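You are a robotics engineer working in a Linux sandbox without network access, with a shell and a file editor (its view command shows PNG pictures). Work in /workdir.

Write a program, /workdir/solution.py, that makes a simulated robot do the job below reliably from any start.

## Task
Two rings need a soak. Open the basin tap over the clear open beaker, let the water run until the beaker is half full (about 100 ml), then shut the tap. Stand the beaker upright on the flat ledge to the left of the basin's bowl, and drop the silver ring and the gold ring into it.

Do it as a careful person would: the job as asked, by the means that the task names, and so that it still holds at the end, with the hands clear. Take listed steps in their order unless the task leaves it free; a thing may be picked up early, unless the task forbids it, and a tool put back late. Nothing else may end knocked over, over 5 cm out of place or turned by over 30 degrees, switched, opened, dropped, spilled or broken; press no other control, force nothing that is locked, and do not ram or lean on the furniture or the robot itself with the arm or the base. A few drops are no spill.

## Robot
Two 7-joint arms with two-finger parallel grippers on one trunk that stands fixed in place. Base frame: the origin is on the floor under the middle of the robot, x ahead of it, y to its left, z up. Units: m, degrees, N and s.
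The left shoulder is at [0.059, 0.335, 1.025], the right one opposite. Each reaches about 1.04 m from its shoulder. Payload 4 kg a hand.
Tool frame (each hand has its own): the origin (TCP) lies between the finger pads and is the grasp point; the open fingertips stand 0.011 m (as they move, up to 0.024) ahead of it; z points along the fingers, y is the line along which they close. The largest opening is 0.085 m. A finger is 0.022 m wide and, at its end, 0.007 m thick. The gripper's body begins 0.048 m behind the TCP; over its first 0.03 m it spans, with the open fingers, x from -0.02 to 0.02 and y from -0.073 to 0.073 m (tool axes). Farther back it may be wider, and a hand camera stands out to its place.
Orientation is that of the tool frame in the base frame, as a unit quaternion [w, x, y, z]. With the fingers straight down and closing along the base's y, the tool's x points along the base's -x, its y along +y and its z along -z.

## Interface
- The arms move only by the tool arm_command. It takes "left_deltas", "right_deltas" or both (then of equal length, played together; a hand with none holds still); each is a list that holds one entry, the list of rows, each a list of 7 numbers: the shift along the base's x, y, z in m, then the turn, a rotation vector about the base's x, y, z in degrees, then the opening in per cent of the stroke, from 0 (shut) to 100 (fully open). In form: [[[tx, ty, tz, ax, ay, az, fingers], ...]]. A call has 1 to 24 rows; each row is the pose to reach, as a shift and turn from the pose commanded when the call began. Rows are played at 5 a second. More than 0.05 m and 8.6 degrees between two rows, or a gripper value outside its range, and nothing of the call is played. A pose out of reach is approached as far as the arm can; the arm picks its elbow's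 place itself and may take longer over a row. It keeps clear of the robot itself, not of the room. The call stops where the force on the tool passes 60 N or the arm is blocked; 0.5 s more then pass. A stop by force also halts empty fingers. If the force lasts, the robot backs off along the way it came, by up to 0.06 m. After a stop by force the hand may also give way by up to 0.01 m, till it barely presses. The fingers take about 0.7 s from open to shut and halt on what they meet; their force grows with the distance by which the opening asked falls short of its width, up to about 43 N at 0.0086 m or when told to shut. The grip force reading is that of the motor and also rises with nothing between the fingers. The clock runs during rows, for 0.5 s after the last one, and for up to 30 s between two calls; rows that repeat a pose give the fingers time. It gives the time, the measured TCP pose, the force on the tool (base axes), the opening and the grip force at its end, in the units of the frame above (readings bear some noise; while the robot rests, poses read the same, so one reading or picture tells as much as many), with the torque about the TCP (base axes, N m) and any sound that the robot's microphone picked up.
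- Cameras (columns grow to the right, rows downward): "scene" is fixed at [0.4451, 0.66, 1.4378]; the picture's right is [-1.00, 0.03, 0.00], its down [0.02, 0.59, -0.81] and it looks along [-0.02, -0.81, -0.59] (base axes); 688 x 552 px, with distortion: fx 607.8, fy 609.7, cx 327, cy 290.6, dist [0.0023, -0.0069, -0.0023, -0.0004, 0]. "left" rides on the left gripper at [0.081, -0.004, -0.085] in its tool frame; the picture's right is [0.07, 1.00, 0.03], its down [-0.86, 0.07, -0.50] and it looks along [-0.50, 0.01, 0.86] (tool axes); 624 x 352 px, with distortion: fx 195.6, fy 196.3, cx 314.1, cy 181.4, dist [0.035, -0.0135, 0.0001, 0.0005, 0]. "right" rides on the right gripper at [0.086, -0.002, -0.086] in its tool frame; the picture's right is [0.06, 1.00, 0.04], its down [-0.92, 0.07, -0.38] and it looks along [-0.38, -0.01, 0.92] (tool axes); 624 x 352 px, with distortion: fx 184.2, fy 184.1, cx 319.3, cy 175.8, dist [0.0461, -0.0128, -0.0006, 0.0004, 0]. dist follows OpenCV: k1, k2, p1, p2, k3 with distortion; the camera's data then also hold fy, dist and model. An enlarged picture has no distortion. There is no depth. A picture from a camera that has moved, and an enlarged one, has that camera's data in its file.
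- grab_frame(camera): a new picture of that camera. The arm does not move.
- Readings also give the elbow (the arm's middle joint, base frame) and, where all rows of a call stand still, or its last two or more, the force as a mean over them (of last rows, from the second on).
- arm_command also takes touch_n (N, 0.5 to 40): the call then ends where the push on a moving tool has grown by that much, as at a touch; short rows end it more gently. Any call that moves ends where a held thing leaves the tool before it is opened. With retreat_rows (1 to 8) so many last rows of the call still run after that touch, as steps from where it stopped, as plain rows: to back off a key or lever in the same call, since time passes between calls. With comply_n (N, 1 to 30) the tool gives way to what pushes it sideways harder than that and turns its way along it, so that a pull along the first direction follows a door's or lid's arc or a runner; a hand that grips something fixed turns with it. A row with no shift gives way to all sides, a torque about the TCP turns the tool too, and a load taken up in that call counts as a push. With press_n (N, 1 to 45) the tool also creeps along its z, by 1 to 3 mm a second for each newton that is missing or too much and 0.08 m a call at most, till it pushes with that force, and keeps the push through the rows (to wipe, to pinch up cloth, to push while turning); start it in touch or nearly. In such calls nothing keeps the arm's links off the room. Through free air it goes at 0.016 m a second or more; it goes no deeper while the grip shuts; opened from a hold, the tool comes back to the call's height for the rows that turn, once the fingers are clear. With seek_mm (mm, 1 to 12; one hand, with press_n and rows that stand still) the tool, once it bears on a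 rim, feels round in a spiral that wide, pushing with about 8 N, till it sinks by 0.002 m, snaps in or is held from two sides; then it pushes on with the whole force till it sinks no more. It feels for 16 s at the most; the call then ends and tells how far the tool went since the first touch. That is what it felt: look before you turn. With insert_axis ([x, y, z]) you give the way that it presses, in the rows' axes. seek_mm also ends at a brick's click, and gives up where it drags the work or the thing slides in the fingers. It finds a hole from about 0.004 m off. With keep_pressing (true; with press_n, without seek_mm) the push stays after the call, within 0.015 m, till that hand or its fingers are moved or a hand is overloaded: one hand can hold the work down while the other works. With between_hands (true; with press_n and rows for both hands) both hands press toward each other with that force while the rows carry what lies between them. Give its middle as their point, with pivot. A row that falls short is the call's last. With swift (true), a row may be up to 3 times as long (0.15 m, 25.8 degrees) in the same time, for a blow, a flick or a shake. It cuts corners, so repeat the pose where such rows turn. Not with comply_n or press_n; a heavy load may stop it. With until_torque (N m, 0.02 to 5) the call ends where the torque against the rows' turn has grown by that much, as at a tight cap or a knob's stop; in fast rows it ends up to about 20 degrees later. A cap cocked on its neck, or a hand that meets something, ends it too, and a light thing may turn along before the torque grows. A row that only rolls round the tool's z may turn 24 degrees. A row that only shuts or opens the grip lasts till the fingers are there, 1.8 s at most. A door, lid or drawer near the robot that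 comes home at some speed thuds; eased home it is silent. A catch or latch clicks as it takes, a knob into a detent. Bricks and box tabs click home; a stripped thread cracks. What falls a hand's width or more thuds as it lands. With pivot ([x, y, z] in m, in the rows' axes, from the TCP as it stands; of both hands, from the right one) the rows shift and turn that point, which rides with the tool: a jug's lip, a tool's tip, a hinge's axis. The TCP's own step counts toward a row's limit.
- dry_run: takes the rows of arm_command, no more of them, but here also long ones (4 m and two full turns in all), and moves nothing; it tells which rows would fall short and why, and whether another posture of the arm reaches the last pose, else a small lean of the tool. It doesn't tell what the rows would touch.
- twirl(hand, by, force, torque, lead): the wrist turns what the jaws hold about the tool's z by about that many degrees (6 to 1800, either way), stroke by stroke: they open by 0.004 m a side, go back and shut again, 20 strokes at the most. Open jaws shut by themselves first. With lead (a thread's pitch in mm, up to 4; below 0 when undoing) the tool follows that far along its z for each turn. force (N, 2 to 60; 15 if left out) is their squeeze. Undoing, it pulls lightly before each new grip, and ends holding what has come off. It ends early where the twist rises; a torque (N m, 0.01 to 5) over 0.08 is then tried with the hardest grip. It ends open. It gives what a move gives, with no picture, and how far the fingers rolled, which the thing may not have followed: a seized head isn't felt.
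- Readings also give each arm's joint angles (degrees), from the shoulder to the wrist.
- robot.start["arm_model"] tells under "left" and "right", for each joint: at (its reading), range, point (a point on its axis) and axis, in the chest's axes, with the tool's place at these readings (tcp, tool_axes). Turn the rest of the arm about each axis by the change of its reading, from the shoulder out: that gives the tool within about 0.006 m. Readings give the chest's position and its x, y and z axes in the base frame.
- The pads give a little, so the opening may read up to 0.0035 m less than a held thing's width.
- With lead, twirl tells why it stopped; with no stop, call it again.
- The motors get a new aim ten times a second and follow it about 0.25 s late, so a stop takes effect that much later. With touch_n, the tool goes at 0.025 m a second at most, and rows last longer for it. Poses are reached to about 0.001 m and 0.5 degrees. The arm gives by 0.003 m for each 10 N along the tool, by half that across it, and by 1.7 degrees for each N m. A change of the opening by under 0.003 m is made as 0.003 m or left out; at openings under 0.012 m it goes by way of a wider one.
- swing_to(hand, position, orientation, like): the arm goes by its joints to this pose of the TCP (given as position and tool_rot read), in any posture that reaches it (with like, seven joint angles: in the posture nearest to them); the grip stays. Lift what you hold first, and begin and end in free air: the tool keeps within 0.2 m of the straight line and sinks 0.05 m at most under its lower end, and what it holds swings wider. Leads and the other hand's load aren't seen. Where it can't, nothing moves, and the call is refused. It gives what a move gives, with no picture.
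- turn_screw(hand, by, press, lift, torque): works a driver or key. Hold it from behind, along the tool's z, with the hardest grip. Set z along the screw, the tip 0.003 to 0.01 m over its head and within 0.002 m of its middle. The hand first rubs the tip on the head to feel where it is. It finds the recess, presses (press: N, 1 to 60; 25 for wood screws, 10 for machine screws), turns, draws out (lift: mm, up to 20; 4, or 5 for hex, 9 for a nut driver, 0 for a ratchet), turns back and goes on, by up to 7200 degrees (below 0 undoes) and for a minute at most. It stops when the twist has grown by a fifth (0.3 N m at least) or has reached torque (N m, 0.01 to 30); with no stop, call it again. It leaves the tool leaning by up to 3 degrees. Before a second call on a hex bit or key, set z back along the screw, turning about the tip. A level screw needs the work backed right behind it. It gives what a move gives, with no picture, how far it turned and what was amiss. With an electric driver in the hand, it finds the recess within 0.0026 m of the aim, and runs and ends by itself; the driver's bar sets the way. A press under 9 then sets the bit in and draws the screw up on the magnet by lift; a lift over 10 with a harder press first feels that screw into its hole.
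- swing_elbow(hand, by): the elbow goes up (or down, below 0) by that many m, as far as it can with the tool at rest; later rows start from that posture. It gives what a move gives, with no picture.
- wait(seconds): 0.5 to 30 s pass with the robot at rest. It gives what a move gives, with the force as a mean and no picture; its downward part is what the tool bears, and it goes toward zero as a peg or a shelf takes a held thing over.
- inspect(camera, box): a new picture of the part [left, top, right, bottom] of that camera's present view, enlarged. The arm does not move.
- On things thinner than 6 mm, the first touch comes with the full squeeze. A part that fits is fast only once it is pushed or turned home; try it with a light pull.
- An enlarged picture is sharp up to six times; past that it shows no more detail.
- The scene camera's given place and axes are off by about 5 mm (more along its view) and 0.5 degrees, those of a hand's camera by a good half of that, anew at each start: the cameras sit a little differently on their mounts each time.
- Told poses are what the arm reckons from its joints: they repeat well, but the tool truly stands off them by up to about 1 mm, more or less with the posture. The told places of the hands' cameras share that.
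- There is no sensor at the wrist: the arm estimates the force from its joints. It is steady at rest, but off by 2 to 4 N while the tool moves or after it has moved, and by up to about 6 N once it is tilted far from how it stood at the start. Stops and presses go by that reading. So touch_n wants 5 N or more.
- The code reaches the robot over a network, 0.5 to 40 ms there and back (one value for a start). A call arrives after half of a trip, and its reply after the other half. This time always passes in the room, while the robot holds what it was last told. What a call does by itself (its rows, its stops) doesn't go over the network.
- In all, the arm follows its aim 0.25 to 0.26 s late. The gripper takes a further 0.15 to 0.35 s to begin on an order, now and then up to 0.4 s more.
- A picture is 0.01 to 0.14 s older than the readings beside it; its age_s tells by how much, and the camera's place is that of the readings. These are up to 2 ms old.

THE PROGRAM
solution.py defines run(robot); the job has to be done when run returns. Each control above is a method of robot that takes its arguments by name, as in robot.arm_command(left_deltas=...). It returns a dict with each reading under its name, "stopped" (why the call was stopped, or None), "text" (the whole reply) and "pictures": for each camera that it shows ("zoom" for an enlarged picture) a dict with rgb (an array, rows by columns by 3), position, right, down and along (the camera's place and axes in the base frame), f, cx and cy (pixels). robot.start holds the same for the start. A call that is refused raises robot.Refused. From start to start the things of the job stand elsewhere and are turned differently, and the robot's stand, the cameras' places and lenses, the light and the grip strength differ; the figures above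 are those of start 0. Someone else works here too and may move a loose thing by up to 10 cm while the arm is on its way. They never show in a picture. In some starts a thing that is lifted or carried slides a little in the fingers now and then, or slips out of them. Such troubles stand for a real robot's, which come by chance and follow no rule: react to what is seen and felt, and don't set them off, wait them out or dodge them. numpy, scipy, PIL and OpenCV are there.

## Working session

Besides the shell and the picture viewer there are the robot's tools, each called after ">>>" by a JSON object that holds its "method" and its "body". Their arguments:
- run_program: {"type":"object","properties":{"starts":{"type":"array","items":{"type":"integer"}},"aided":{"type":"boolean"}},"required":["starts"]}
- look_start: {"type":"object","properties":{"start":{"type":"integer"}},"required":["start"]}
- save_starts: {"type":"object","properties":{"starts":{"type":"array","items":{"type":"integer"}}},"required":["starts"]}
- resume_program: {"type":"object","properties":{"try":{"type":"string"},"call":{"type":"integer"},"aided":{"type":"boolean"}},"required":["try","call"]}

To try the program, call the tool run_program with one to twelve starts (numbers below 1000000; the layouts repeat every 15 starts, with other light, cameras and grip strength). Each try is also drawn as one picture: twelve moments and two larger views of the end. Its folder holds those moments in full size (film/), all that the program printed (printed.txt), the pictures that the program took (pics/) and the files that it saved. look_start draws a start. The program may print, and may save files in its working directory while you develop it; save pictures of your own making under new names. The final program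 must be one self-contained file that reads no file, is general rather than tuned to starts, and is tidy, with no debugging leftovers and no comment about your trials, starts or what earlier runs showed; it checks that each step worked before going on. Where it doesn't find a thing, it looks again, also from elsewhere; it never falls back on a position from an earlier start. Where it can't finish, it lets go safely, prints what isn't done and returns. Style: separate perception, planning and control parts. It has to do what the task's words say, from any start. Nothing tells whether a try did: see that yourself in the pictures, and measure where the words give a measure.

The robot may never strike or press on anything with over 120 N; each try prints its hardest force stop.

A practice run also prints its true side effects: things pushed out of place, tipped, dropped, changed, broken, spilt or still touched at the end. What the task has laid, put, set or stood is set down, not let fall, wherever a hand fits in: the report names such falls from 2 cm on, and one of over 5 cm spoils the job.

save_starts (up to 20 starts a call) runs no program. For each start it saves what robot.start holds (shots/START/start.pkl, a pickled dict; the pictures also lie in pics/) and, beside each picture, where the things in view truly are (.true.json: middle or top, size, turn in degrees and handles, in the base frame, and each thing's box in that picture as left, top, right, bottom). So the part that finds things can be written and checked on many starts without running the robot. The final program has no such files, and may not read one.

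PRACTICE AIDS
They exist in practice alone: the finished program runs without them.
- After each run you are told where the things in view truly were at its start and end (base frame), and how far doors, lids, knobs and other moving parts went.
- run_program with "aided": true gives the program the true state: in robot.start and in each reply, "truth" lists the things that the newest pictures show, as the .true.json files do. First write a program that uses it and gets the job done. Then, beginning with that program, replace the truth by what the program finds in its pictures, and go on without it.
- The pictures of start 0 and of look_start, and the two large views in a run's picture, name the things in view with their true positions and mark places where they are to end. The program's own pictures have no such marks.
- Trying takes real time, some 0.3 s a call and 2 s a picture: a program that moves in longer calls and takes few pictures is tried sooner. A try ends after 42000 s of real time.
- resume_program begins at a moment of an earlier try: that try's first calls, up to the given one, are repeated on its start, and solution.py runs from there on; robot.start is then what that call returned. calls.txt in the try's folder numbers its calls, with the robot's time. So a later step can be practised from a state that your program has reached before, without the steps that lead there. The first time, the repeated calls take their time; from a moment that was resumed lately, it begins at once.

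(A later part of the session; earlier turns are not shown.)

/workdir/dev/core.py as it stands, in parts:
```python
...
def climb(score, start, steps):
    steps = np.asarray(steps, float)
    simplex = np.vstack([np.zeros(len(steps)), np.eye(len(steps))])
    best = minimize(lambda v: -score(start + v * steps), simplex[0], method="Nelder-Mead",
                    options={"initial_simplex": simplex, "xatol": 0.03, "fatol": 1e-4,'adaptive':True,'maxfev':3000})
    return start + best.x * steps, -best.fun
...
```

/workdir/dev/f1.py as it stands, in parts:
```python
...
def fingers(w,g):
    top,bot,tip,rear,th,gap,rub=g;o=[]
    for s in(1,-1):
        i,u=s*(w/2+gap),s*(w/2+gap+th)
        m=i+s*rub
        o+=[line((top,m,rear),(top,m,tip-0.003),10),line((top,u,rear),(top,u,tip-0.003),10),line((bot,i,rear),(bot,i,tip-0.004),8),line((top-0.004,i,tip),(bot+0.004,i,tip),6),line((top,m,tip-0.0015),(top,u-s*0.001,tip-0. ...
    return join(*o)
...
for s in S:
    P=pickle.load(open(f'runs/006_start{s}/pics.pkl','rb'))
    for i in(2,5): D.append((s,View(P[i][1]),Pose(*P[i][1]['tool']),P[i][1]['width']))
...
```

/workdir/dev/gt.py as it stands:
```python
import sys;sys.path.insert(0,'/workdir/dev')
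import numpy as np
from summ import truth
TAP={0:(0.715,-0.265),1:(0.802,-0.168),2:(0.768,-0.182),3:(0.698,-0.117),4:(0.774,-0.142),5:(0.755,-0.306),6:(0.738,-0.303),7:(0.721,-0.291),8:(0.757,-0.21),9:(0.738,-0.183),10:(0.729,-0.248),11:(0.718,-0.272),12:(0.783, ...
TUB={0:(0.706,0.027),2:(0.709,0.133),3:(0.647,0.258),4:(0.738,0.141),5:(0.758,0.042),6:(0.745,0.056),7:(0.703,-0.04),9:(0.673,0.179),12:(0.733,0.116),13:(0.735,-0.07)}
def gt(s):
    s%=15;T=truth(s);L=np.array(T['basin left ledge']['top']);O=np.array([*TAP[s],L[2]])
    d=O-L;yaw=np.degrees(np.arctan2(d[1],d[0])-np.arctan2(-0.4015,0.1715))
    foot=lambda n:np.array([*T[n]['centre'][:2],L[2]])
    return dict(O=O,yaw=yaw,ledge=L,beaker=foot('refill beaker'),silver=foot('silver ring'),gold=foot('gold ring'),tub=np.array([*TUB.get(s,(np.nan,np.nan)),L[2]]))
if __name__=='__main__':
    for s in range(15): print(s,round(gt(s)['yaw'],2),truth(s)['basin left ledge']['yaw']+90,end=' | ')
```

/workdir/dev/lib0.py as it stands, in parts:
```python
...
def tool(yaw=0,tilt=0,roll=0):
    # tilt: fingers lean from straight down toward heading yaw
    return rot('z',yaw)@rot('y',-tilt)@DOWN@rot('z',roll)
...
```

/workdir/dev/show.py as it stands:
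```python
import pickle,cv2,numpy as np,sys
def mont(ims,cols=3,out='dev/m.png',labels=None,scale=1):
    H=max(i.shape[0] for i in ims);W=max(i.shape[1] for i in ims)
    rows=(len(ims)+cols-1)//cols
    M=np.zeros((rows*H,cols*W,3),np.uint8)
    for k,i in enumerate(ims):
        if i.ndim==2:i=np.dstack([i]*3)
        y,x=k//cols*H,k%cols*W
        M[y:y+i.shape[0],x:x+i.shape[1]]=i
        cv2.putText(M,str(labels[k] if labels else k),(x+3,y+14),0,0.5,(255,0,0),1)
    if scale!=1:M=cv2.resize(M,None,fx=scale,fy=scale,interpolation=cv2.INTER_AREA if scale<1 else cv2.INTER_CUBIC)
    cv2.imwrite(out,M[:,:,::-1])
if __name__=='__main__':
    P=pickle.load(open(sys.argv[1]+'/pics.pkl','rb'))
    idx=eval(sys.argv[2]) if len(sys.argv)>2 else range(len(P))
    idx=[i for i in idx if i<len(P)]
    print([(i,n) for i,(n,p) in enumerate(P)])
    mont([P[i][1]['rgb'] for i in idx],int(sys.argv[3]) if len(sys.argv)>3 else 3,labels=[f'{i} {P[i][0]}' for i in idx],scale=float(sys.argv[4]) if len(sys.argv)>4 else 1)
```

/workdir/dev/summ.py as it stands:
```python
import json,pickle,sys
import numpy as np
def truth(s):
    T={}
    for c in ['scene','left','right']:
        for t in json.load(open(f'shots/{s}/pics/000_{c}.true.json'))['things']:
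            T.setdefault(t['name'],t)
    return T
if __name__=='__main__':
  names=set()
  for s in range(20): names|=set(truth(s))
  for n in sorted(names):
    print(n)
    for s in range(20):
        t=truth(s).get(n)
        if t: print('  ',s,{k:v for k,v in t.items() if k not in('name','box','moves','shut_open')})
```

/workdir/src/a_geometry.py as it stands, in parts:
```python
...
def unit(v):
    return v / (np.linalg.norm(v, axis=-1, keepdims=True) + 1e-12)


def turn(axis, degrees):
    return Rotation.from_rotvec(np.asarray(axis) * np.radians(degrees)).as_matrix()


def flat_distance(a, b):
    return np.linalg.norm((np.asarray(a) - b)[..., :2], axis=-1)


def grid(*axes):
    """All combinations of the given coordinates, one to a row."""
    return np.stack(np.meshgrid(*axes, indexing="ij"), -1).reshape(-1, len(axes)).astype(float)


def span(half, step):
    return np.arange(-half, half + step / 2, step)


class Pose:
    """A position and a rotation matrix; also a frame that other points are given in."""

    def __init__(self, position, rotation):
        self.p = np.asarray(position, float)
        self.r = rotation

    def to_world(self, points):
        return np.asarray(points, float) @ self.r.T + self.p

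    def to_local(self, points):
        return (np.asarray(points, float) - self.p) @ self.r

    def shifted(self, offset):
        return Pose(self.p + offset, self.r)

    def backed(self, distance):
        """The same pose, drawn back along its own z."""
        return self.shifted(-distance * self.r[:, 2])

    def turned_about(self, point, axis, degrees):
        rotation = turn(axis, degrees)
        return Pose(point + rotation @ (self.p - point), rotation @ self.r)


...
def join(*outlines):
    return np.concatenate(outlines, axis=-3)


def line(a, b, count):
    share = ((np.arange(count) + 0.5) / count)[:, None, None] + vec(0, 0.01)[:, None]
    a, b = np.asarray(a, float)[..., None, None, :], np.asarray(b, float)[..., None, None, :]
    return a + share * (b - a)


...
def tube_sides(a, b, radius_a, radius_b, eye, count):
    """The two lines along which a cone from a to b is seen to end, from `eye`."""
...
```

View /workdir/dev/m.png

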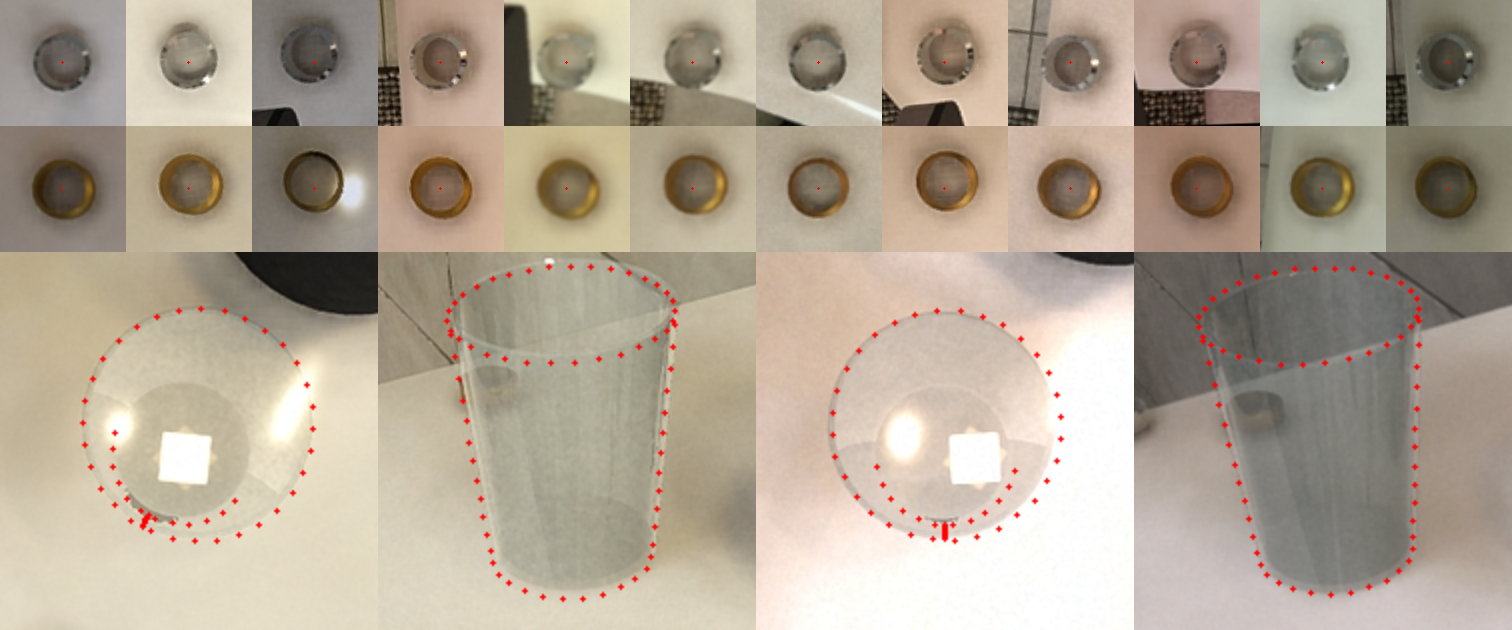

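```bash
cd /workdir && cat > src/0_head.py <<'E'
"""Half-fill the beaker at the basin tap, stand it on the left ledge, drop two rings in.

The right hand holds the beaker from the side; the left hand works the tap's lever
and picks the rings from above. Things are found by fitting their outlines to pictures.

Parts: dimensions, geometry, perception, planning, control, the job.
"""
import cv2
import numpy as np
from scipy.optimize import minimize
from scipy.spatial.transform import Rotation

# -------------------------------------------------------------- dimensions
# Metres, degrees, newtons and millilitres. The basin frame has its origin at the
# foot of the tap, x toward the wall, y to the left and z up.

WALL_X = 0.067
BASIN_MIDDLE_Y = -0.008
BASIN_HALF_EDGE = [(-0.391, 0.0), (-0.388, 0.058), (-0.379, 0.108), (-0.365, 0.158),
                   (-0.347, 0.208), (-0.307, 0.308), (-0.274, 0.408), (-0.256, 0.510),
                   (-0.228, 0.531), (WALL_X, 0.531)]
BOWL_MIDDLE = (-0.198, BASIN_MIDDLE_Y)
BOWL_HALF_AXES = (0.150, 0.275)
LEDGE_MIDDLE = (-0.172, 0.401, 0.0)
LEDGE_HALF_SIZE = (0.065, 0.100)
BACK_SHELF_BOX = ((-0.085, -0.55, 0.0), (WALL_X, 0.21, 0.18))
CADDY_BOX = ((-0.060, 0.52, 0.24), (WALL_X, 0.80, 0.55))

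TAP_BODY_RADIUS = 0.021
TAP_FLANGE_RADIUS = 0.0245
SPOUT_ROOT, SPOUT_ROOT_RADIUS = (-0.030, 0.0, 0.0465), 0.0142
SPOUT_END, SPOUT_END_RADIUS = (-0.1145, 0.0, 0.0665), 0.0125
SPOUT_END_NORMAL = (-0.969, 0.0, 0.247)
OUTLET, OUTLET_RADIUS = (-0.1045, 0.0, 0.044), 0.010
LEVER_HINGE = (0.0125, 0.0, 0.098)
LEVER_REAR, LEVER_TIP = (0.0175, 0.0, 0.100), (-0.085, 0.0, 0.118)
LEVER_WIDTH, LEVER_THICKNESS = 0.023, 0.0065

BEAKER_HEIGHT = 0.080
BEAKER_FOOT_RADIUS, BEAKER_RIM_RADIUS = 0.027, 0.0325
BEAKER_WALL, BEAKER_FLOOR = 0.002, 0.004
RING_RADIUS, RING_HEIGHT = 0.0118, 0.008
TUB_FOOT_RADIUS, TUB_RADIUS, TUB_LID_HEIGHT, TUB_HEIGHT = 0.0515, 0.068, 0.114, 0.128

STROKE = 0.085
FINGERTIP_AHEAD = 0.024

WANTED_ML = 100.0
NEWTON_PER_ML = 0.00981


class Unfinished(Exception):
    """A step could not be done."""


E
cat > src/b_perception.py <<'E'
# -------------------------------------------------------------- perception

class View:
    """A picture together with the camera that took it."""

    def __init__(self, picture, correction=0.0):
        self.rgb = np.asarray(picture["rgb"])
        self.eye = np.asarray(picture["position"], float) + correction
        self.axes = np.array([picture["right"], picture["down"], picture["along"]], float)
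        self.focal = vec(picture["f"], picture.get("fy", picture["f"]))
        self.centre = vec(picture["cx"], picture["cy"])
        self.distortion = picture.get("dist")
        self.size = vec(self.rgb.shape[1], self.rgb.shape[0])
        self.shade = cv2.GaussianBlur(np.log(self.rgb.astype(np.float32) + 20), (0, 0), 0.9)
        self._edges = {}

    def project(self, points):
        local = (np.asarray(points, float) - self.eye) @ self.axes.T
        flat = local[..., :2] / np.maximum(local[..., 2:], 1e-4)
        if self.distortion is not None:
            k1, k2, p1, p2, k3 = self.distortion
            x, y = flat[..., 0], flat[..., 1]
            r2 = x * x + y * y
            gain = 1 + r2 * (k1 + r2 * (k2 + r2 * k3))
            bent = np.stack([x * gain + 2 * p1 * x * y + p2 * (r2 + 2 * x * x),
                             y * gain + p1 * (r2 + 2 * y * y) + 2 * p2 * x * y], -1)
            flat = np.where(r2[..., None] < 3.0, bent, 10 * flat)
        return np.clip(flat * self.focal + self.centre, -3e4, 3e4)

    @staticmethod
    def sample(image, pixels):
        table = pixels.reshape(-1, pixels.shape[-2], 2).astype(np.float32)
        values = [cv2.remap(image, table[i:i + 30000], None, cv2.INTER_LINEAR)
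                  for i in range(0, len(table), 30000)]
        return np.concatenate(values).reshape(pixels.shape[:-1] + image.shape[2:])

    def shade_at(self, points):
        """Logarithms of red, green and blue; NaN outside the picture."""
        pixels = self.project(points)
        seen = np.all((pixels >= 0) & (pixels <= self.size - 1), -1)
        return np.where(seen[..., None], self.sample(self.shade, pixels), np.nan)

    def edges(self, blur):
        """Edge directions as doubled-angle vectors; faint edges count like strong ones."""
        if not self._edges:
            gx, gy = cv2.Sobel(self.shade, -1, 1, 0), cv2.Sobel(self.shade, -1, 0, 1)
            xx, yy, xy = [cv2.GaussianBlur((a * b).sum(2), (0, 0), 0.9)
                          for a, b in ((gx, gx), (gy, gy), (gx, gy))]
            grain = 4 * np.percentile(xx + yy, 30) + 5e-4
            scale = cv2.dilate(xx + yy, np.ones((5, 5))) + grain
            self._edges[0] = (np.dstack([xx - yy, 2 * xy]) / scale[..., None]).astype(np.float32)
        if blur not in self._edges:
            gain = float(np.hypot(1, blur / 1.3))
            self._edges[blur] = gain * cv2.GaussianBlur(self._edges[0], (0, 0), blur)
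        return self._edges[blur]

    def match(self, outline, blur=0):
        """How well an outline lies on edges that run its way, from -1 to about 1."""
        pixels = self.project(outline)
        tx, ty = np.moveaxis(unit(pixels[..., 1, :] - pixels[..., 0, :]), -1, 0)
        field = self.sample(self.edges(blur), pixels[..., 0, :])
        return (field[..., 0] * (ty * ty - tx * tx) - field[..., 1] * 2 * tx * ty).mean(-1)

    def step(self, light, dark):
        """By how much each point of one outline is lighter than its mate in another."""
        return np.nan_to_num(self.shade_at(light[..., 0, :]) - self.shade_at(dark[..., 0, :]))


def climb(score, start, steps):
    """The parameters near `start` with the highest score, and that score."""
    steps = np.asarray(steps, float)
    simplex = np.vstack([np.zeros(len(steps)), np.eye(len(steps))])
    best = minimize(lambda v: -score(start + v * steps), simplex[0], method="Nelder-Mead",
                    options={"initial_simplex": simplex, "xatol": 0.03, "fatol": 1e-4})
    return start + best.x * steps, -best.fun


def best_place(score, views, places, blur=2.5):
    """The best of these places, refined in the level plane, and its mean score."""
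    coarse = sum(score(view, places, blur) for view in views)
    rough = places[coarse.argmax()]
    shift, value = climb(lambda d: np.mean([score(v, rough + vec(*d, 0), 0.8) for v in views]),
                         np.zeros(2), [0.0015] * 2)
    return rough + vec(*shift, 0), value


def places_near(point, half, step=0.002):
    return point + grid(span(half, step), span(half, step), [0])


def basin_corners():
    half = np.array(BASIN_HALF_EDGE)
    corners = np.vstack([half, (half * vec(1, -1))[::-1]]) + vec(0, BASIN_MIDDLE_Y)
    return np.column_stack([corners, np.zeros(len(corners))])


def ledge_places(step):
    """Points all over the basin's top left of the tap, in the basin frame."""
    places = grid(np.arange(-0.39, WALL_X, step), np.arange(0.12, 0.53, step), [0])
    polygon = basin_corners()[:, :2].astype(np.float32)
    inside = [cv2.pointPolygonTest(polygon, (x, y), True) > 0.004 for x, y, _ in places]
    beside_bowl = np.linalg.norm((places[:, :2] - BOWL_MIDDLE) / BOWL_HALF_AXES, axis=1) > 0.97
    return places[np.array(inside) & beside_bowl]


def camera_correction(view, tool, opening):
    """How far the hand camera truly sits from its told place, judged by the open fingers."""
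    lines = []
    for side in (1, -1):
        inner, middle, outer = side * (opening / 2 + vec(-0.0002, 0.0021, 0.0073))
        lines += [line((0.0105, middle, -0.024), (0.0105, middle, 0.008), 10),
                  line((0.0105, outer, -0.024), (0.0105, outer, 0.008), 10),
                  line((-0.0101, inner, -0.024), (-0.0101, inner, 0.007), 8),
                  line((0.0065, inner, 0.0112), (-0.006, inner, 0.0112), 6),
                  line((0.0105, middle, 0.0097), (0.0105, outer - side * 0.001, 0.0097), 6)]
    pads = join(*lines)
    shifts = grid(span(0.009, 0.001), span(0.008, 0.001), span(0.010, 0.002))
    rough = shifts[view.match(tool.to_world(pads - shifts[:, None, None]), 2).argmax()]
    return climb(lambda d: view.match(tool.to_world(pads - d), 0.8), rough, [0.001] * 3)


def basin_pose(parameters):
    return Pose(parameters[:3], turn(Z, parameters[3]))


def find_basin(views):
    """Rough x, y, z and yaw of the basin from the edge of its white top, and a score."""
    corners = basin_corners()
    edge = join(*[line(a, b, 1 + int(min(np.linalg.norm(b - a), 0.6) / 0.045))
                  for a, b in zip(corners, corners[1:])])
    inward = np.cross(unit(edge[:, 1] - edge[:, 0]), Z)[:, None]

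    def whiter_inside(origins, yaw, margin):
        inner, outer = [origins[..., None, None, :] + (edge + way * inward) @ turn(Z, yaw).T
                        for way in (margin, -margin)]
        return np.mean([np.clip(view.step(inner, outer).mean(-1) / 0.25, -1, 1).mean(-1)
                        for view in views], 0)

    def score(parameters):
        lines = np.mean([view.match(basin_pose(parameters).to_world(edge), 2) for view in views])
        return lines + whiter_inside(parameters[:3], parameters[3], 0.012)

    origins = grid(np.arange(0.58, 0.93, 0.015), np.arange(-0.48, 0.04, 0.015), [0.80, 0.83, 0.86])
    guesses = []
    for yaw in span(15, 2.5):
        scores = whiter_inside(origins, yaw, 0.018)
        guesses.append((vec(*origins[scores.argmax()], yaw), scores.max()))
    guesses.sort(key=lambda guess: -guess[1])
    fits = [climb(score, guess, [0.006, 0.006, 0.006, 1.0]) for guess, _ in guesses[:3]]
    return max(fits, key=lambda fit: fit[1])


def tap_outline(eye):
    outlet = vec(*OUTLET)
    return join(tube_sides(0.008 * Z, 0.09 * Z, TAP_BODY_RADIUS, TAP_BODY_RADIUS, eye, 10),
                arc(0.001 * Z, TAP_FLANGE_RADIUS, Z, eye, 10, 90),
                tube_sides(vec(*SPOUT_ROOT), vec(*SPOUT_END),
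                           SPOUT_ROOT_RADIUS, SPOUT_END_RADIUS, eye, 14),
                arc(SPOUT_END, SPOUT_END_RADIUS, vec(*SPOUT_END_NORMAL), Z, 16),
                arc(outlet, OUTLET_RADIUS, Z, eye - outlet, 6, 80),
                line((WALL_X, -0.12, 0), (WALL_X, 0.12, 0), 16))


def lever_outline(eye, swivel):
    rotation = turn(Z, swivel)
    near = np.copysign(LEVER_WIDTH / 2, (eye @ rotation)[1]) * Y
    rear, tip, under = vec(*LEVER_REAR), vec(*LEVER_TIP), -LEVER_THICKNESS * Z
    return join(line(rear + near, tip + near, 14), line(rear - near, tip - near, 14),
                line(tip + near, tip - near, 6), line(rear + near, rear - near, 6),
                line(tip + near + under, tip - near + under, 6),
                line(rear + near + under, tip + near + under, 14)[4:]) @ rotation.T


def find_tap(views, rough):
    """Exact x, y, z and yaw of the basin and the lever's swivel, and a score."""
    def score(parameters, blur, shifts=0.0, with_lever=True):
        basin, total = basin_pose(parameters), 0.0
        for view in views:
            eye = basin.to_local(view.eye)
            outline = tap_outline(eye)
            if with_lever:
                outline = join(outline, lever_outline(eye, parameters[4]))
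            total = total + view.match(basin.to_world(outline) + shifts, blur)
        return total / len(views)

    shifts = grid(*[span(0.024, 0.003)] * 3)
    scores = score(rough, 3, shifts[:, None, None], with_lever=False)
    fits = []
    for shift in shifts[np.argsort(-scores)[:3]]:
        guess = max((vec(*(rough[:3] + shift), rough[3], swivel) for swivel in span(46, 2)),
                    key=lambda parameters: score(parameters, 3))
        guess, _ = climb(lambda p: score(p, 3), guess, [0.002, 0.002, 0.002, 1.0, 1.5])
        fits.append(climb(lambda p: score(p, 1), guess, [0.001, 0.001, 0.001, 0.5, 0.7]))
    return max(fits, key=lambda fit: fit[1])


def tumbler_outline(foot, axis, height, foot_radius, top_radius, eye):
    """The outer edge of a standing cone as `eye` sees it."""
    top = foot + height * axis
    return join(arc(top, top_radius, axis, top - eye, 14, 90),
                arc(foot, foot_radius, axis, eye - foot, 12, 80),
                tube_sides(foot, top, foot_radius, top_radius, eye, 11))


def tub_score(view, foot, blur):
    def outline(grown):
        return tumbler_outline(foot, Z, TUB_LID_HEIGHT, TUB_FOOT_RADIUS + grown,
                               TUB_RADIUS - 0.002 + grown, view.eye)

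    darker = np.clip(view.step(outline(0.008), outline(-0.008)).mean(-1) / 0.7, -1, 1)
    return darker.mean(-1) + 0.5 * view.match(outline(0), blur)


def beaker_score(view, foot, blur, axis=Z):
    """The clear beaker shows by thin edges and by dimming, a little, what lies behind it."""
    def outline(grown):
        return tumbler_outline(foot, axis, BEAKER_HEIGHT, BEAKER_FOOT_RADIUS + grown,
                               BEAKER_RIM_RADIUS + grown, view.eye)

    top = foot + BEAKER_HEIGHT * axis
    near_rim = arc(top, BEAKER_RIM_RADIUS - BEAKER_WALL / 2, axis, view.eye - top, 14, 90)
    step = view.step(outline(0.003), outline(-0.005))[..., 0]
    dimmed = np.where(np.abs(step) < 0.45, np.clip(step / 0.08, -1, 1), 0)
    return view.match(join(outline(-0.0005), near_rim), blur) + 0.5 * dimmed.mean(-1)


def ring_circle(foot, radius):
    return arc(foot + RING_HEIGHT / 2 * Z, radius, Z, X, 20)


def ring_score(view, foot, blur):
    """A ring is a round spot that is darker than the white top all round it."""
    around = ring_circle(foot, RING_RADIUS + 0.005)
    white = view.shade_at(around[..., 0, :]).mean(-1) > np.percentile(view.shade[::8, ::8], 85) - 0.8
    step = view.step(around, ring_circle(foot, RING_RADIUS - 0.003)).mean(-1)
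    darker = (white * np.clip(step / 0.12, -1, 1)).mean(-1)
    return darker + 0.7 * white.mean(-1) * view.match(ring_circle(foot, RING_RADIUS), max(blur, 1.5))


def ring_metal(view, foot):
    red, _, blue = np.median(view.step(ring_circle(foot, RING_RADIUS + 0.005),
                                       ring_circle(foot, RING_RADIUS - 0.002)), axis=0)
    return "gold" if blue - red > 0.2 else "silver"


E
cat > dev/load.py <<'E'
import sys,glob,pickle,time
sys.path.insert(0,'/workdir/dev')
for f in sorted(glob.glob('/workdir/src/*.py')): exec(compile(open(f).read(),f,'exec'))
from gt import gt
from show import mont
np.set_printoptions(precision=1,suppress=True,linewidth=200)
def draw(v,o,im=None,col=(255,0,0)):
    im=v.rgb.copy() if im is None else im
    for u in v.project(o[...,0,:]).reshape(-1,2): cv2.circle(im,(int(round(u[0])),int(round(u[1]))),1,col,-1)
    return im
E
cat > dev/t1.py <<'E'
from load import *
for s in range(20):
    d=pickle.load(open(f'shots/{s}/start.pkl','rb'));t=time.time()
    p,q=find_basin([View(p) for p in d['pictures'].values()]);g=gt(s)
    print(s,(p[:3]-g['O'])*1000,round(p[3]-g['yaw'],1),round(q,2),round(time.time()-t,1),end=' | ')
E
cat > dev/t2.py <<'E'
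from load import *
for s in [1,2,3,4,5,6,7,9,11,12,13,19]:
    P=pickle.load(open(f'runs/006_start{s}/pics.pkl','rb'));g=gt(s);t=time.time()
    cal={h:camera_correction(View(P[i][1]),Pose(*P[i][1]['tool']),P[i][1]['width'])[0] for h,i in(('left',2),('right',5))}
    V=[View(p,p['tool'][1]@cal['left' if 'left' in n else 'right']) for n,p in P]
    rng=np.random.default_rng(s)
    p,q=find_tap([V[7],V[9],V[11]],vec(*g['O'],g['yaw'])+rng.uniform(-1,1,4)*[.015,.015,.015,1.5]);B=basin_pose(p)
    o=[s,(p[:3]-g['O'])*1000,np.array([p[3]-g['yaw'],p[4]]),'%.2f'%q]
    def rep(n,sc,vs,step,excl=()):
        pl=B.to_world(ledge_places(step))
        for e in excl: pl=pl[flat_distance(pl,e)>0.02]
        x,q=best_place(sc,vs,pl);x2,q2=best_place(sc,vs,pl[flat_distance(pl,x)>0.02])
        o.extend([n,'%.1f'%(flat_distance(x,g[n])*1000),'%.2f/%.2f'%(q,q2)]);return x
    rep('tub',tub_score,[V[0],V[3]],.008)
    rep('beaker',beaker_score,[V[1],V[4]],.003);rep('beaker',beaker_score,[V[4]],.003)
    x=rep('silver',ring_score,[V[1]],.002,[g['gold']]);o.append(ring_metal(V[1],x)[0])
    x=rep('gold',ring_score,[V[1]],.002,[g['silver']]);o.append(ring_metal(V[1],x)[0])
    print(*o,'%.0fs'%(time.time()-t))
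E
python3 dev/t1.py > dev/o1.txt & python3 dev/t2.py; wait; cat dev/o1.txt
```

```text
1 [-0.7  0.1  0.2] [  0.2 -24. ] 0.44 tub nan 1.27/1.27 beaker 2.2 1.01/0.30 beaker 1.0 1.07/1.07 silver 0.5 1.45/0.68 s gold 0.3 1.61/0.68 g 6s
2 [ 1.5 -0.1  1.1] [ -0.1 -23.4] 0.42 tub 0.6 1.07/1.07 beaker 0.3 0.56/0.30 beaker 3.0 0.81/0.44 silver 3.2 1.40/0.75 s gold 1.6 1.58/0.75 g 5s
3 [ 0.3  0.5 -1. ] [ -0.3 -23.9] 0.44 tub 0.8 1.03/0.55 beaker 2.1 0.87/0.37 beaker 5.1 0.94/0.45 silver 5.7 1.43/0.81 s gold 3.1 1.59/0.81 g 5s
4 [-0.1 -0.  -1.9] [ -0.2 -24.4] 0.46 tub 1.7 1.12/1.12 beaker 1.7 0.86/0.44 beaker 1.0 0.92/0.95 silver 3.1 1.51/0.69 s gold 1.4 1.60/0.69 g 5s
5 [ 0.9  0.4 -0.9] [ -0.2 -23.9] 0.46 tub 1.3 1.11/1.11 beaker 2.1 0.87/0.38 beaker 1.9 0.75/0.41 silver 3.5 1.35/0.68 s gold 0.2 1.60/0.68 g 5s
6 [-0.3 -0.2  0.8] [ -0.  -23.7] 0.45 tub 2.9 0.90/0.89 beaker 0.7 0.91/0.32 beaker 0.7 0.93/0.39 silver 3.6 1.42/0.74 s gold 1.8 1.59/0.74 g 6s
7 [-0.6  0.8  1. ] [ -0.3 -23.5] 0.45 tub 2.6 1.17/1.17 beaker 3.4 0.90/0.32 beaker 2.9 0.99/0.99 silver 1.6 1.46/0.68 s gold 0.6 1.62/0.68 g 5s
9 [ 0.3 -0.7 -1.5] [ -0.5 -24. ] 0.45 tub 2.2 1.18/1.18 beaker 2.7 0.84/0.41 beaker 5.0 0.81/0.36 silver 6.2 1.41/0.65 s gold 2.9 1.56/0.65 g 5s
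11 [ 0.3  1.9 -1. ] [  0.2 -23.9] 0.41 tub nan 0.98/0.98 beaker 0.5 0.64/0.25 beaker 1.0 0.82/0.42 silver 3.2 1.56/0.87 s gold 1.8 1.59/0.87 g 5s
12 [-0.7 -0.5  1.3] [ -0.4 -23.6] 0.41 tub 2.6 1.16/1.16 beaker 2.0 0.82/0.37 beaker 4.1 0.91/0.34 silver 5.8 1.42/0.68 s gold 2.0 1.61/0.68 g 5s
13 [ 0.2  0.4 -2.2] [  0.1 -24.2] 0.45 tub 2.6 1.14/1.14 beaker 2.2 0.99/0.99 beaker 3.0 1.05/0.33 silver 1.9 1.42/0.60 s gold 2.5 1.58/0.60 g 5s
19 [ 0.   0.7 -0.9] [  0.  -24.2] 0.46 tub 3.3 1.07/1.07 beaker 1.9 0.96/0.46 beaker 3.9 0.99/0.36 silver 2.5 1.50/0.74 s gold 1.9 1.60/0.74 g 5s
0 [  0.9   9.9 -12.1] 0.1 0.88 1.6 | 1 [-0.9  1.4 -1.3] -0.4 1.23 1.6 | 2 [ -2.4  -1.  -14. ] -0.1 0.94 1.6 | 3 [-2.3 -0.2 -6.6] -0.1 1.28 1.5 | 4 [ 0.2  0.4 -2.3] -0.2 1.3 1.5 | 5 [-4.8  4.7  2. ] 0.1 1.1 1.6 | 6 [  0.7   5.5 -11.4] 0.3 1.06 1.6 | 7 [-3.8  1.5 -0.8] -0.1 1.21 1.6 | 8 [  4.9  -2.3 -10.9] -0.2 0.98 1.6 | 9 [-5.1  6.2 -5.1] -0.1 1.15 1.6 | 10 [ 2.5 -2.3 -5.8] 0.1 0.95 1.6 | 11 [-1.   2.9 -2.3] 0.3 1.16 1.6 | 12 [-0.6 -0.7 -2.4] 0.4 1.11 1.6 | 13 [-1.5  7.6  1.5] -0.0 1.1 1.6 | 14 [ 3.5  5.2 -2.5] 0.6 1.07 1.6 | 15 [ 2.5  2.8 -4.5] 0.8 0.93 1.6 | 16 [-4.9  4.9 -6.1] -0.1 1.27 1.6 | 17 [-3.3  2.  -1.6] 0.2 1.3 1.6 | 18 [  1.1   2.3 -15.5] 0.3 0.93 1.5 | 19 [ 4.9  1.1 -5.8] 0.8 0.94 1.7 | 
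```

```bash
cd /workdir && ls && ls src dev runs | head -80 && cat src/0_head.py src/a_geometry.py
```

```text
dev
pics
runs
shots
solution.py
src
start0
dev:
cal.pkl
core.py
f1.py
f2.py
f2b.py
f3.py
gt.py
k2.py
kin.py
lib0.py
load.py
m.png
mont.py
o1.txt
rect.py
s2.py
show.py
summ.py
summ.txt
t1.py
t2.py
tri.py
v.py

runs:
002_start0
003_start0
004_start0
005_start0
006_start1
006_start11
006_start12
006_start13
006_start19
006_start2
006_start3
006_start4
006_start5
006_start6
006_start7
006_start9

src:
0_head.py
a_geometry.py
b_perception.py
"""Half-fill the beaker at the basin tap, stand it on the left ledge, drop two rings in.

The right hand holds the beaker from the side; the left hand works the tap's lever
and picks the rings from above. Things are found by fitting their outlines to pictures.

Parts: dimensions, geometry, perception, planning, control, the job.
"""
import cv2
import numpy as np
from scipy.optimize import minimize
from scipy.spatial.transform import Rotation

# -------------------------------------------------------------- dimensions
# Metres, degrees, newtons and millilitres. The basin frame has its origin at the
# foot of the tap, x toward the wall, y to the left and z up.

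WALL_X = 0.067
BASIN_MIDDLE_Y = -0.008
BASIN_HALF_EDGE = [(-0.391, 0.0), (-0.388, 0.058), (-0.379, 0.108), (-0.365, 0.158),
                   (-0.347, 0.208), (-0.307, 0.308), (-0.274, 0.408), (-0.256, 0.510),
                   (-0.228, 0.531), (WALL_X, 0.531)]
BOWL_MIDDLE = (-0.198, BASIN_MIDDLE_Y)
BOWL_HALF_AXES = (0.150, 0.275)
LEDGE_MIDDLE = (-0.172, 0.401, 0.0)
LEDGE_HALF_SIZE = (0.065, 0.100)
BACK_SHELF_BOX = ((-0.085, -0.55, 0.0), (WALL_X, 0.21, 0.18))
CADDY_BOX = ((-0.060, 0.52, 0.24), (WALL_X, 0.80, 0.55))

TAP_BODY_RADIUS = 0.021
TAP_FLANGE_RADIUS = 0.0245
SPOUT_ROOT, SPOUT_ROOT_RADIUS = (-0.030, 0.0, 0.0465), 0.0142
SPOUT_END, SPOUT_END_RADIUS = (-0.1145, 0.0, 0.0665), 0.0125
SPOUT_END_NORMAL = (-0.969, 0.0, 0.247)
OUTLET, OUTLET_RADIUS = (-0.1045, 0.0, 0.044), 0.010
LEVER_HINGE = (0.0125, 0.0, 0.098)
LEVER_REAR, LEVER_TIP = (0.0175, 0.0, 0.100), (-0.085, 0.0, 0.118)
LEVER_WIDTH, LEVER_THICKNESS = 0.023, 0.0065

BEAKER_HEIGHT = 0.080
BEAKER_FOOT_RADIUS, BEAKER_RIM_RADIUS = 0.027, 0.0325
BEAKER_WALL, BEAKER_FLOOR = 0.002, 0.004
RING_RADIUS, RING_HEIGHT = 0.0118, 0.008
TUB_FOOT_RADIUS, TUB_RADIUS, TUB_LID_HEIGHT, TUB_HEIGHT = 0.0515, 0.068, 0.114, 0.128

STROKE = 0.085
FINGERTIP_AHEAD = 0.024

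WANTED_ML = 100.0
NEWTON_PER_ML = 0.00981


class Unfinished(Exception):
    """A step could not be done."""


# ---------------------------------------------------------------- geometry

X, Y, Z = np.eye(3)


def vec(*values):
    return np.array(values, float)


def unit(v):
    return v / (np.linalg.norm(v, axis=-1, keepdims=True) + 1e-12)


def turn(axis, degrees):
    return Rotation.from_rotvec(np.asarray(axis) * np.radians(degrees)).as_matrix()


def flat_distance(a, b):
    return np.linalg.norm((np.asarray(a) - b)[..., :2], axis=-1)


def grid(*axes):
    """All combinations of the given coordinates, one to a row."""
    return np.stack(np.meshgrid(*axes, indexing="ij"), -1).reshape(-1, len(axes)).astype(float)


def span(half, step):
    return np.arange(-half, half + step / 2, step)


class Pose:
    """A position and a rotation matrix; also a frame that other points are given in."""

    def __init__(self, position, rotation):
        self.p = np.asarray(position, float)
        self.r = rotation

    def to_world(self, points):
        return np.asarray(points, float) @ self.r.T + self.p

    def to_local(self, points):
        return (np.asarray(points, float) - self.p) @ self.r

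    def shifted(self, offset):
        return Pose(self.p + offset, self.r)

    def backed(self, distance):
        """The same pose, drawn back along its own z."""
        return self.shifted(-distance * self.r[:, 2])

    def turned_about(self, point, axis, degrees):
        rotation = turn(axis, degrees)
        return Pose(point + rotation @ (self.p - point), rotation @ self.r)


# An outline is an array (..., n, 2, 3): n points on a thing's edges, each paired
# with a second point a little farther along the same edge.

def join(*outlines):
    return np.concatenate(outlines, axis=-3)


def line(a, b, count):
    share = ((np.arange(count) + 0.5) / count)[:, None, None] + vec(0, 0.01)[:, None]
    a, b = np.asarray(a, float)[..., None, None, :], np.asarray(b, float)[..., None, None, :]
    return a + share * (b - a)


def arc(centre, radius, axis, toward, count, half_angle=180.0):
    """Part of a circle round `axis`, whose middle lies in the direction `toward`."""
    side = unit(np.cross(axis, toward))
    front = unit(np.cross(side, axis))
    angle = np.radians(half_angle * ((2 * np.arange(count) + 1) / count - 1))
    angle = angle[:, None, None] + vec(-0.005, 0.005)[:, None]
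    ring = np.cos(angle) * front[..., None, None, :] + np.sin(angle) * side[..., None, None, :]
    return np.asarray(centre, float)[..., None, None, :] + radius * ring


def tube_sides(a, b, radius_a, radius_b, eye, count):
    """The two lines along which a cone from a to b is seen to end, from `eye`."""
    length = np.linalg.norm(b - a, axis=-1, keepdims=True)
    axis = (b - a) / length
    along = np.sum((eye - a) * axis, -1, keepdims=True)
    out = eye - a - along * axis
    radius_at_eye = radius_a + (radius_b - radius_a) * along / length
    cos = np.clip(radius_at_eye / (np.linalg.norm(out, axis=-1, keepdims=True) + 1e-9), -1, 1)
    front = unit(out) * cos
    side = np.cross(axis, unit(out)) * np.sqrt(1 - cos ** 2)
    return join(*[line(a + radius_a * way, b + radius_b * way, count)
                  for way in (front + side, front - side)])
```

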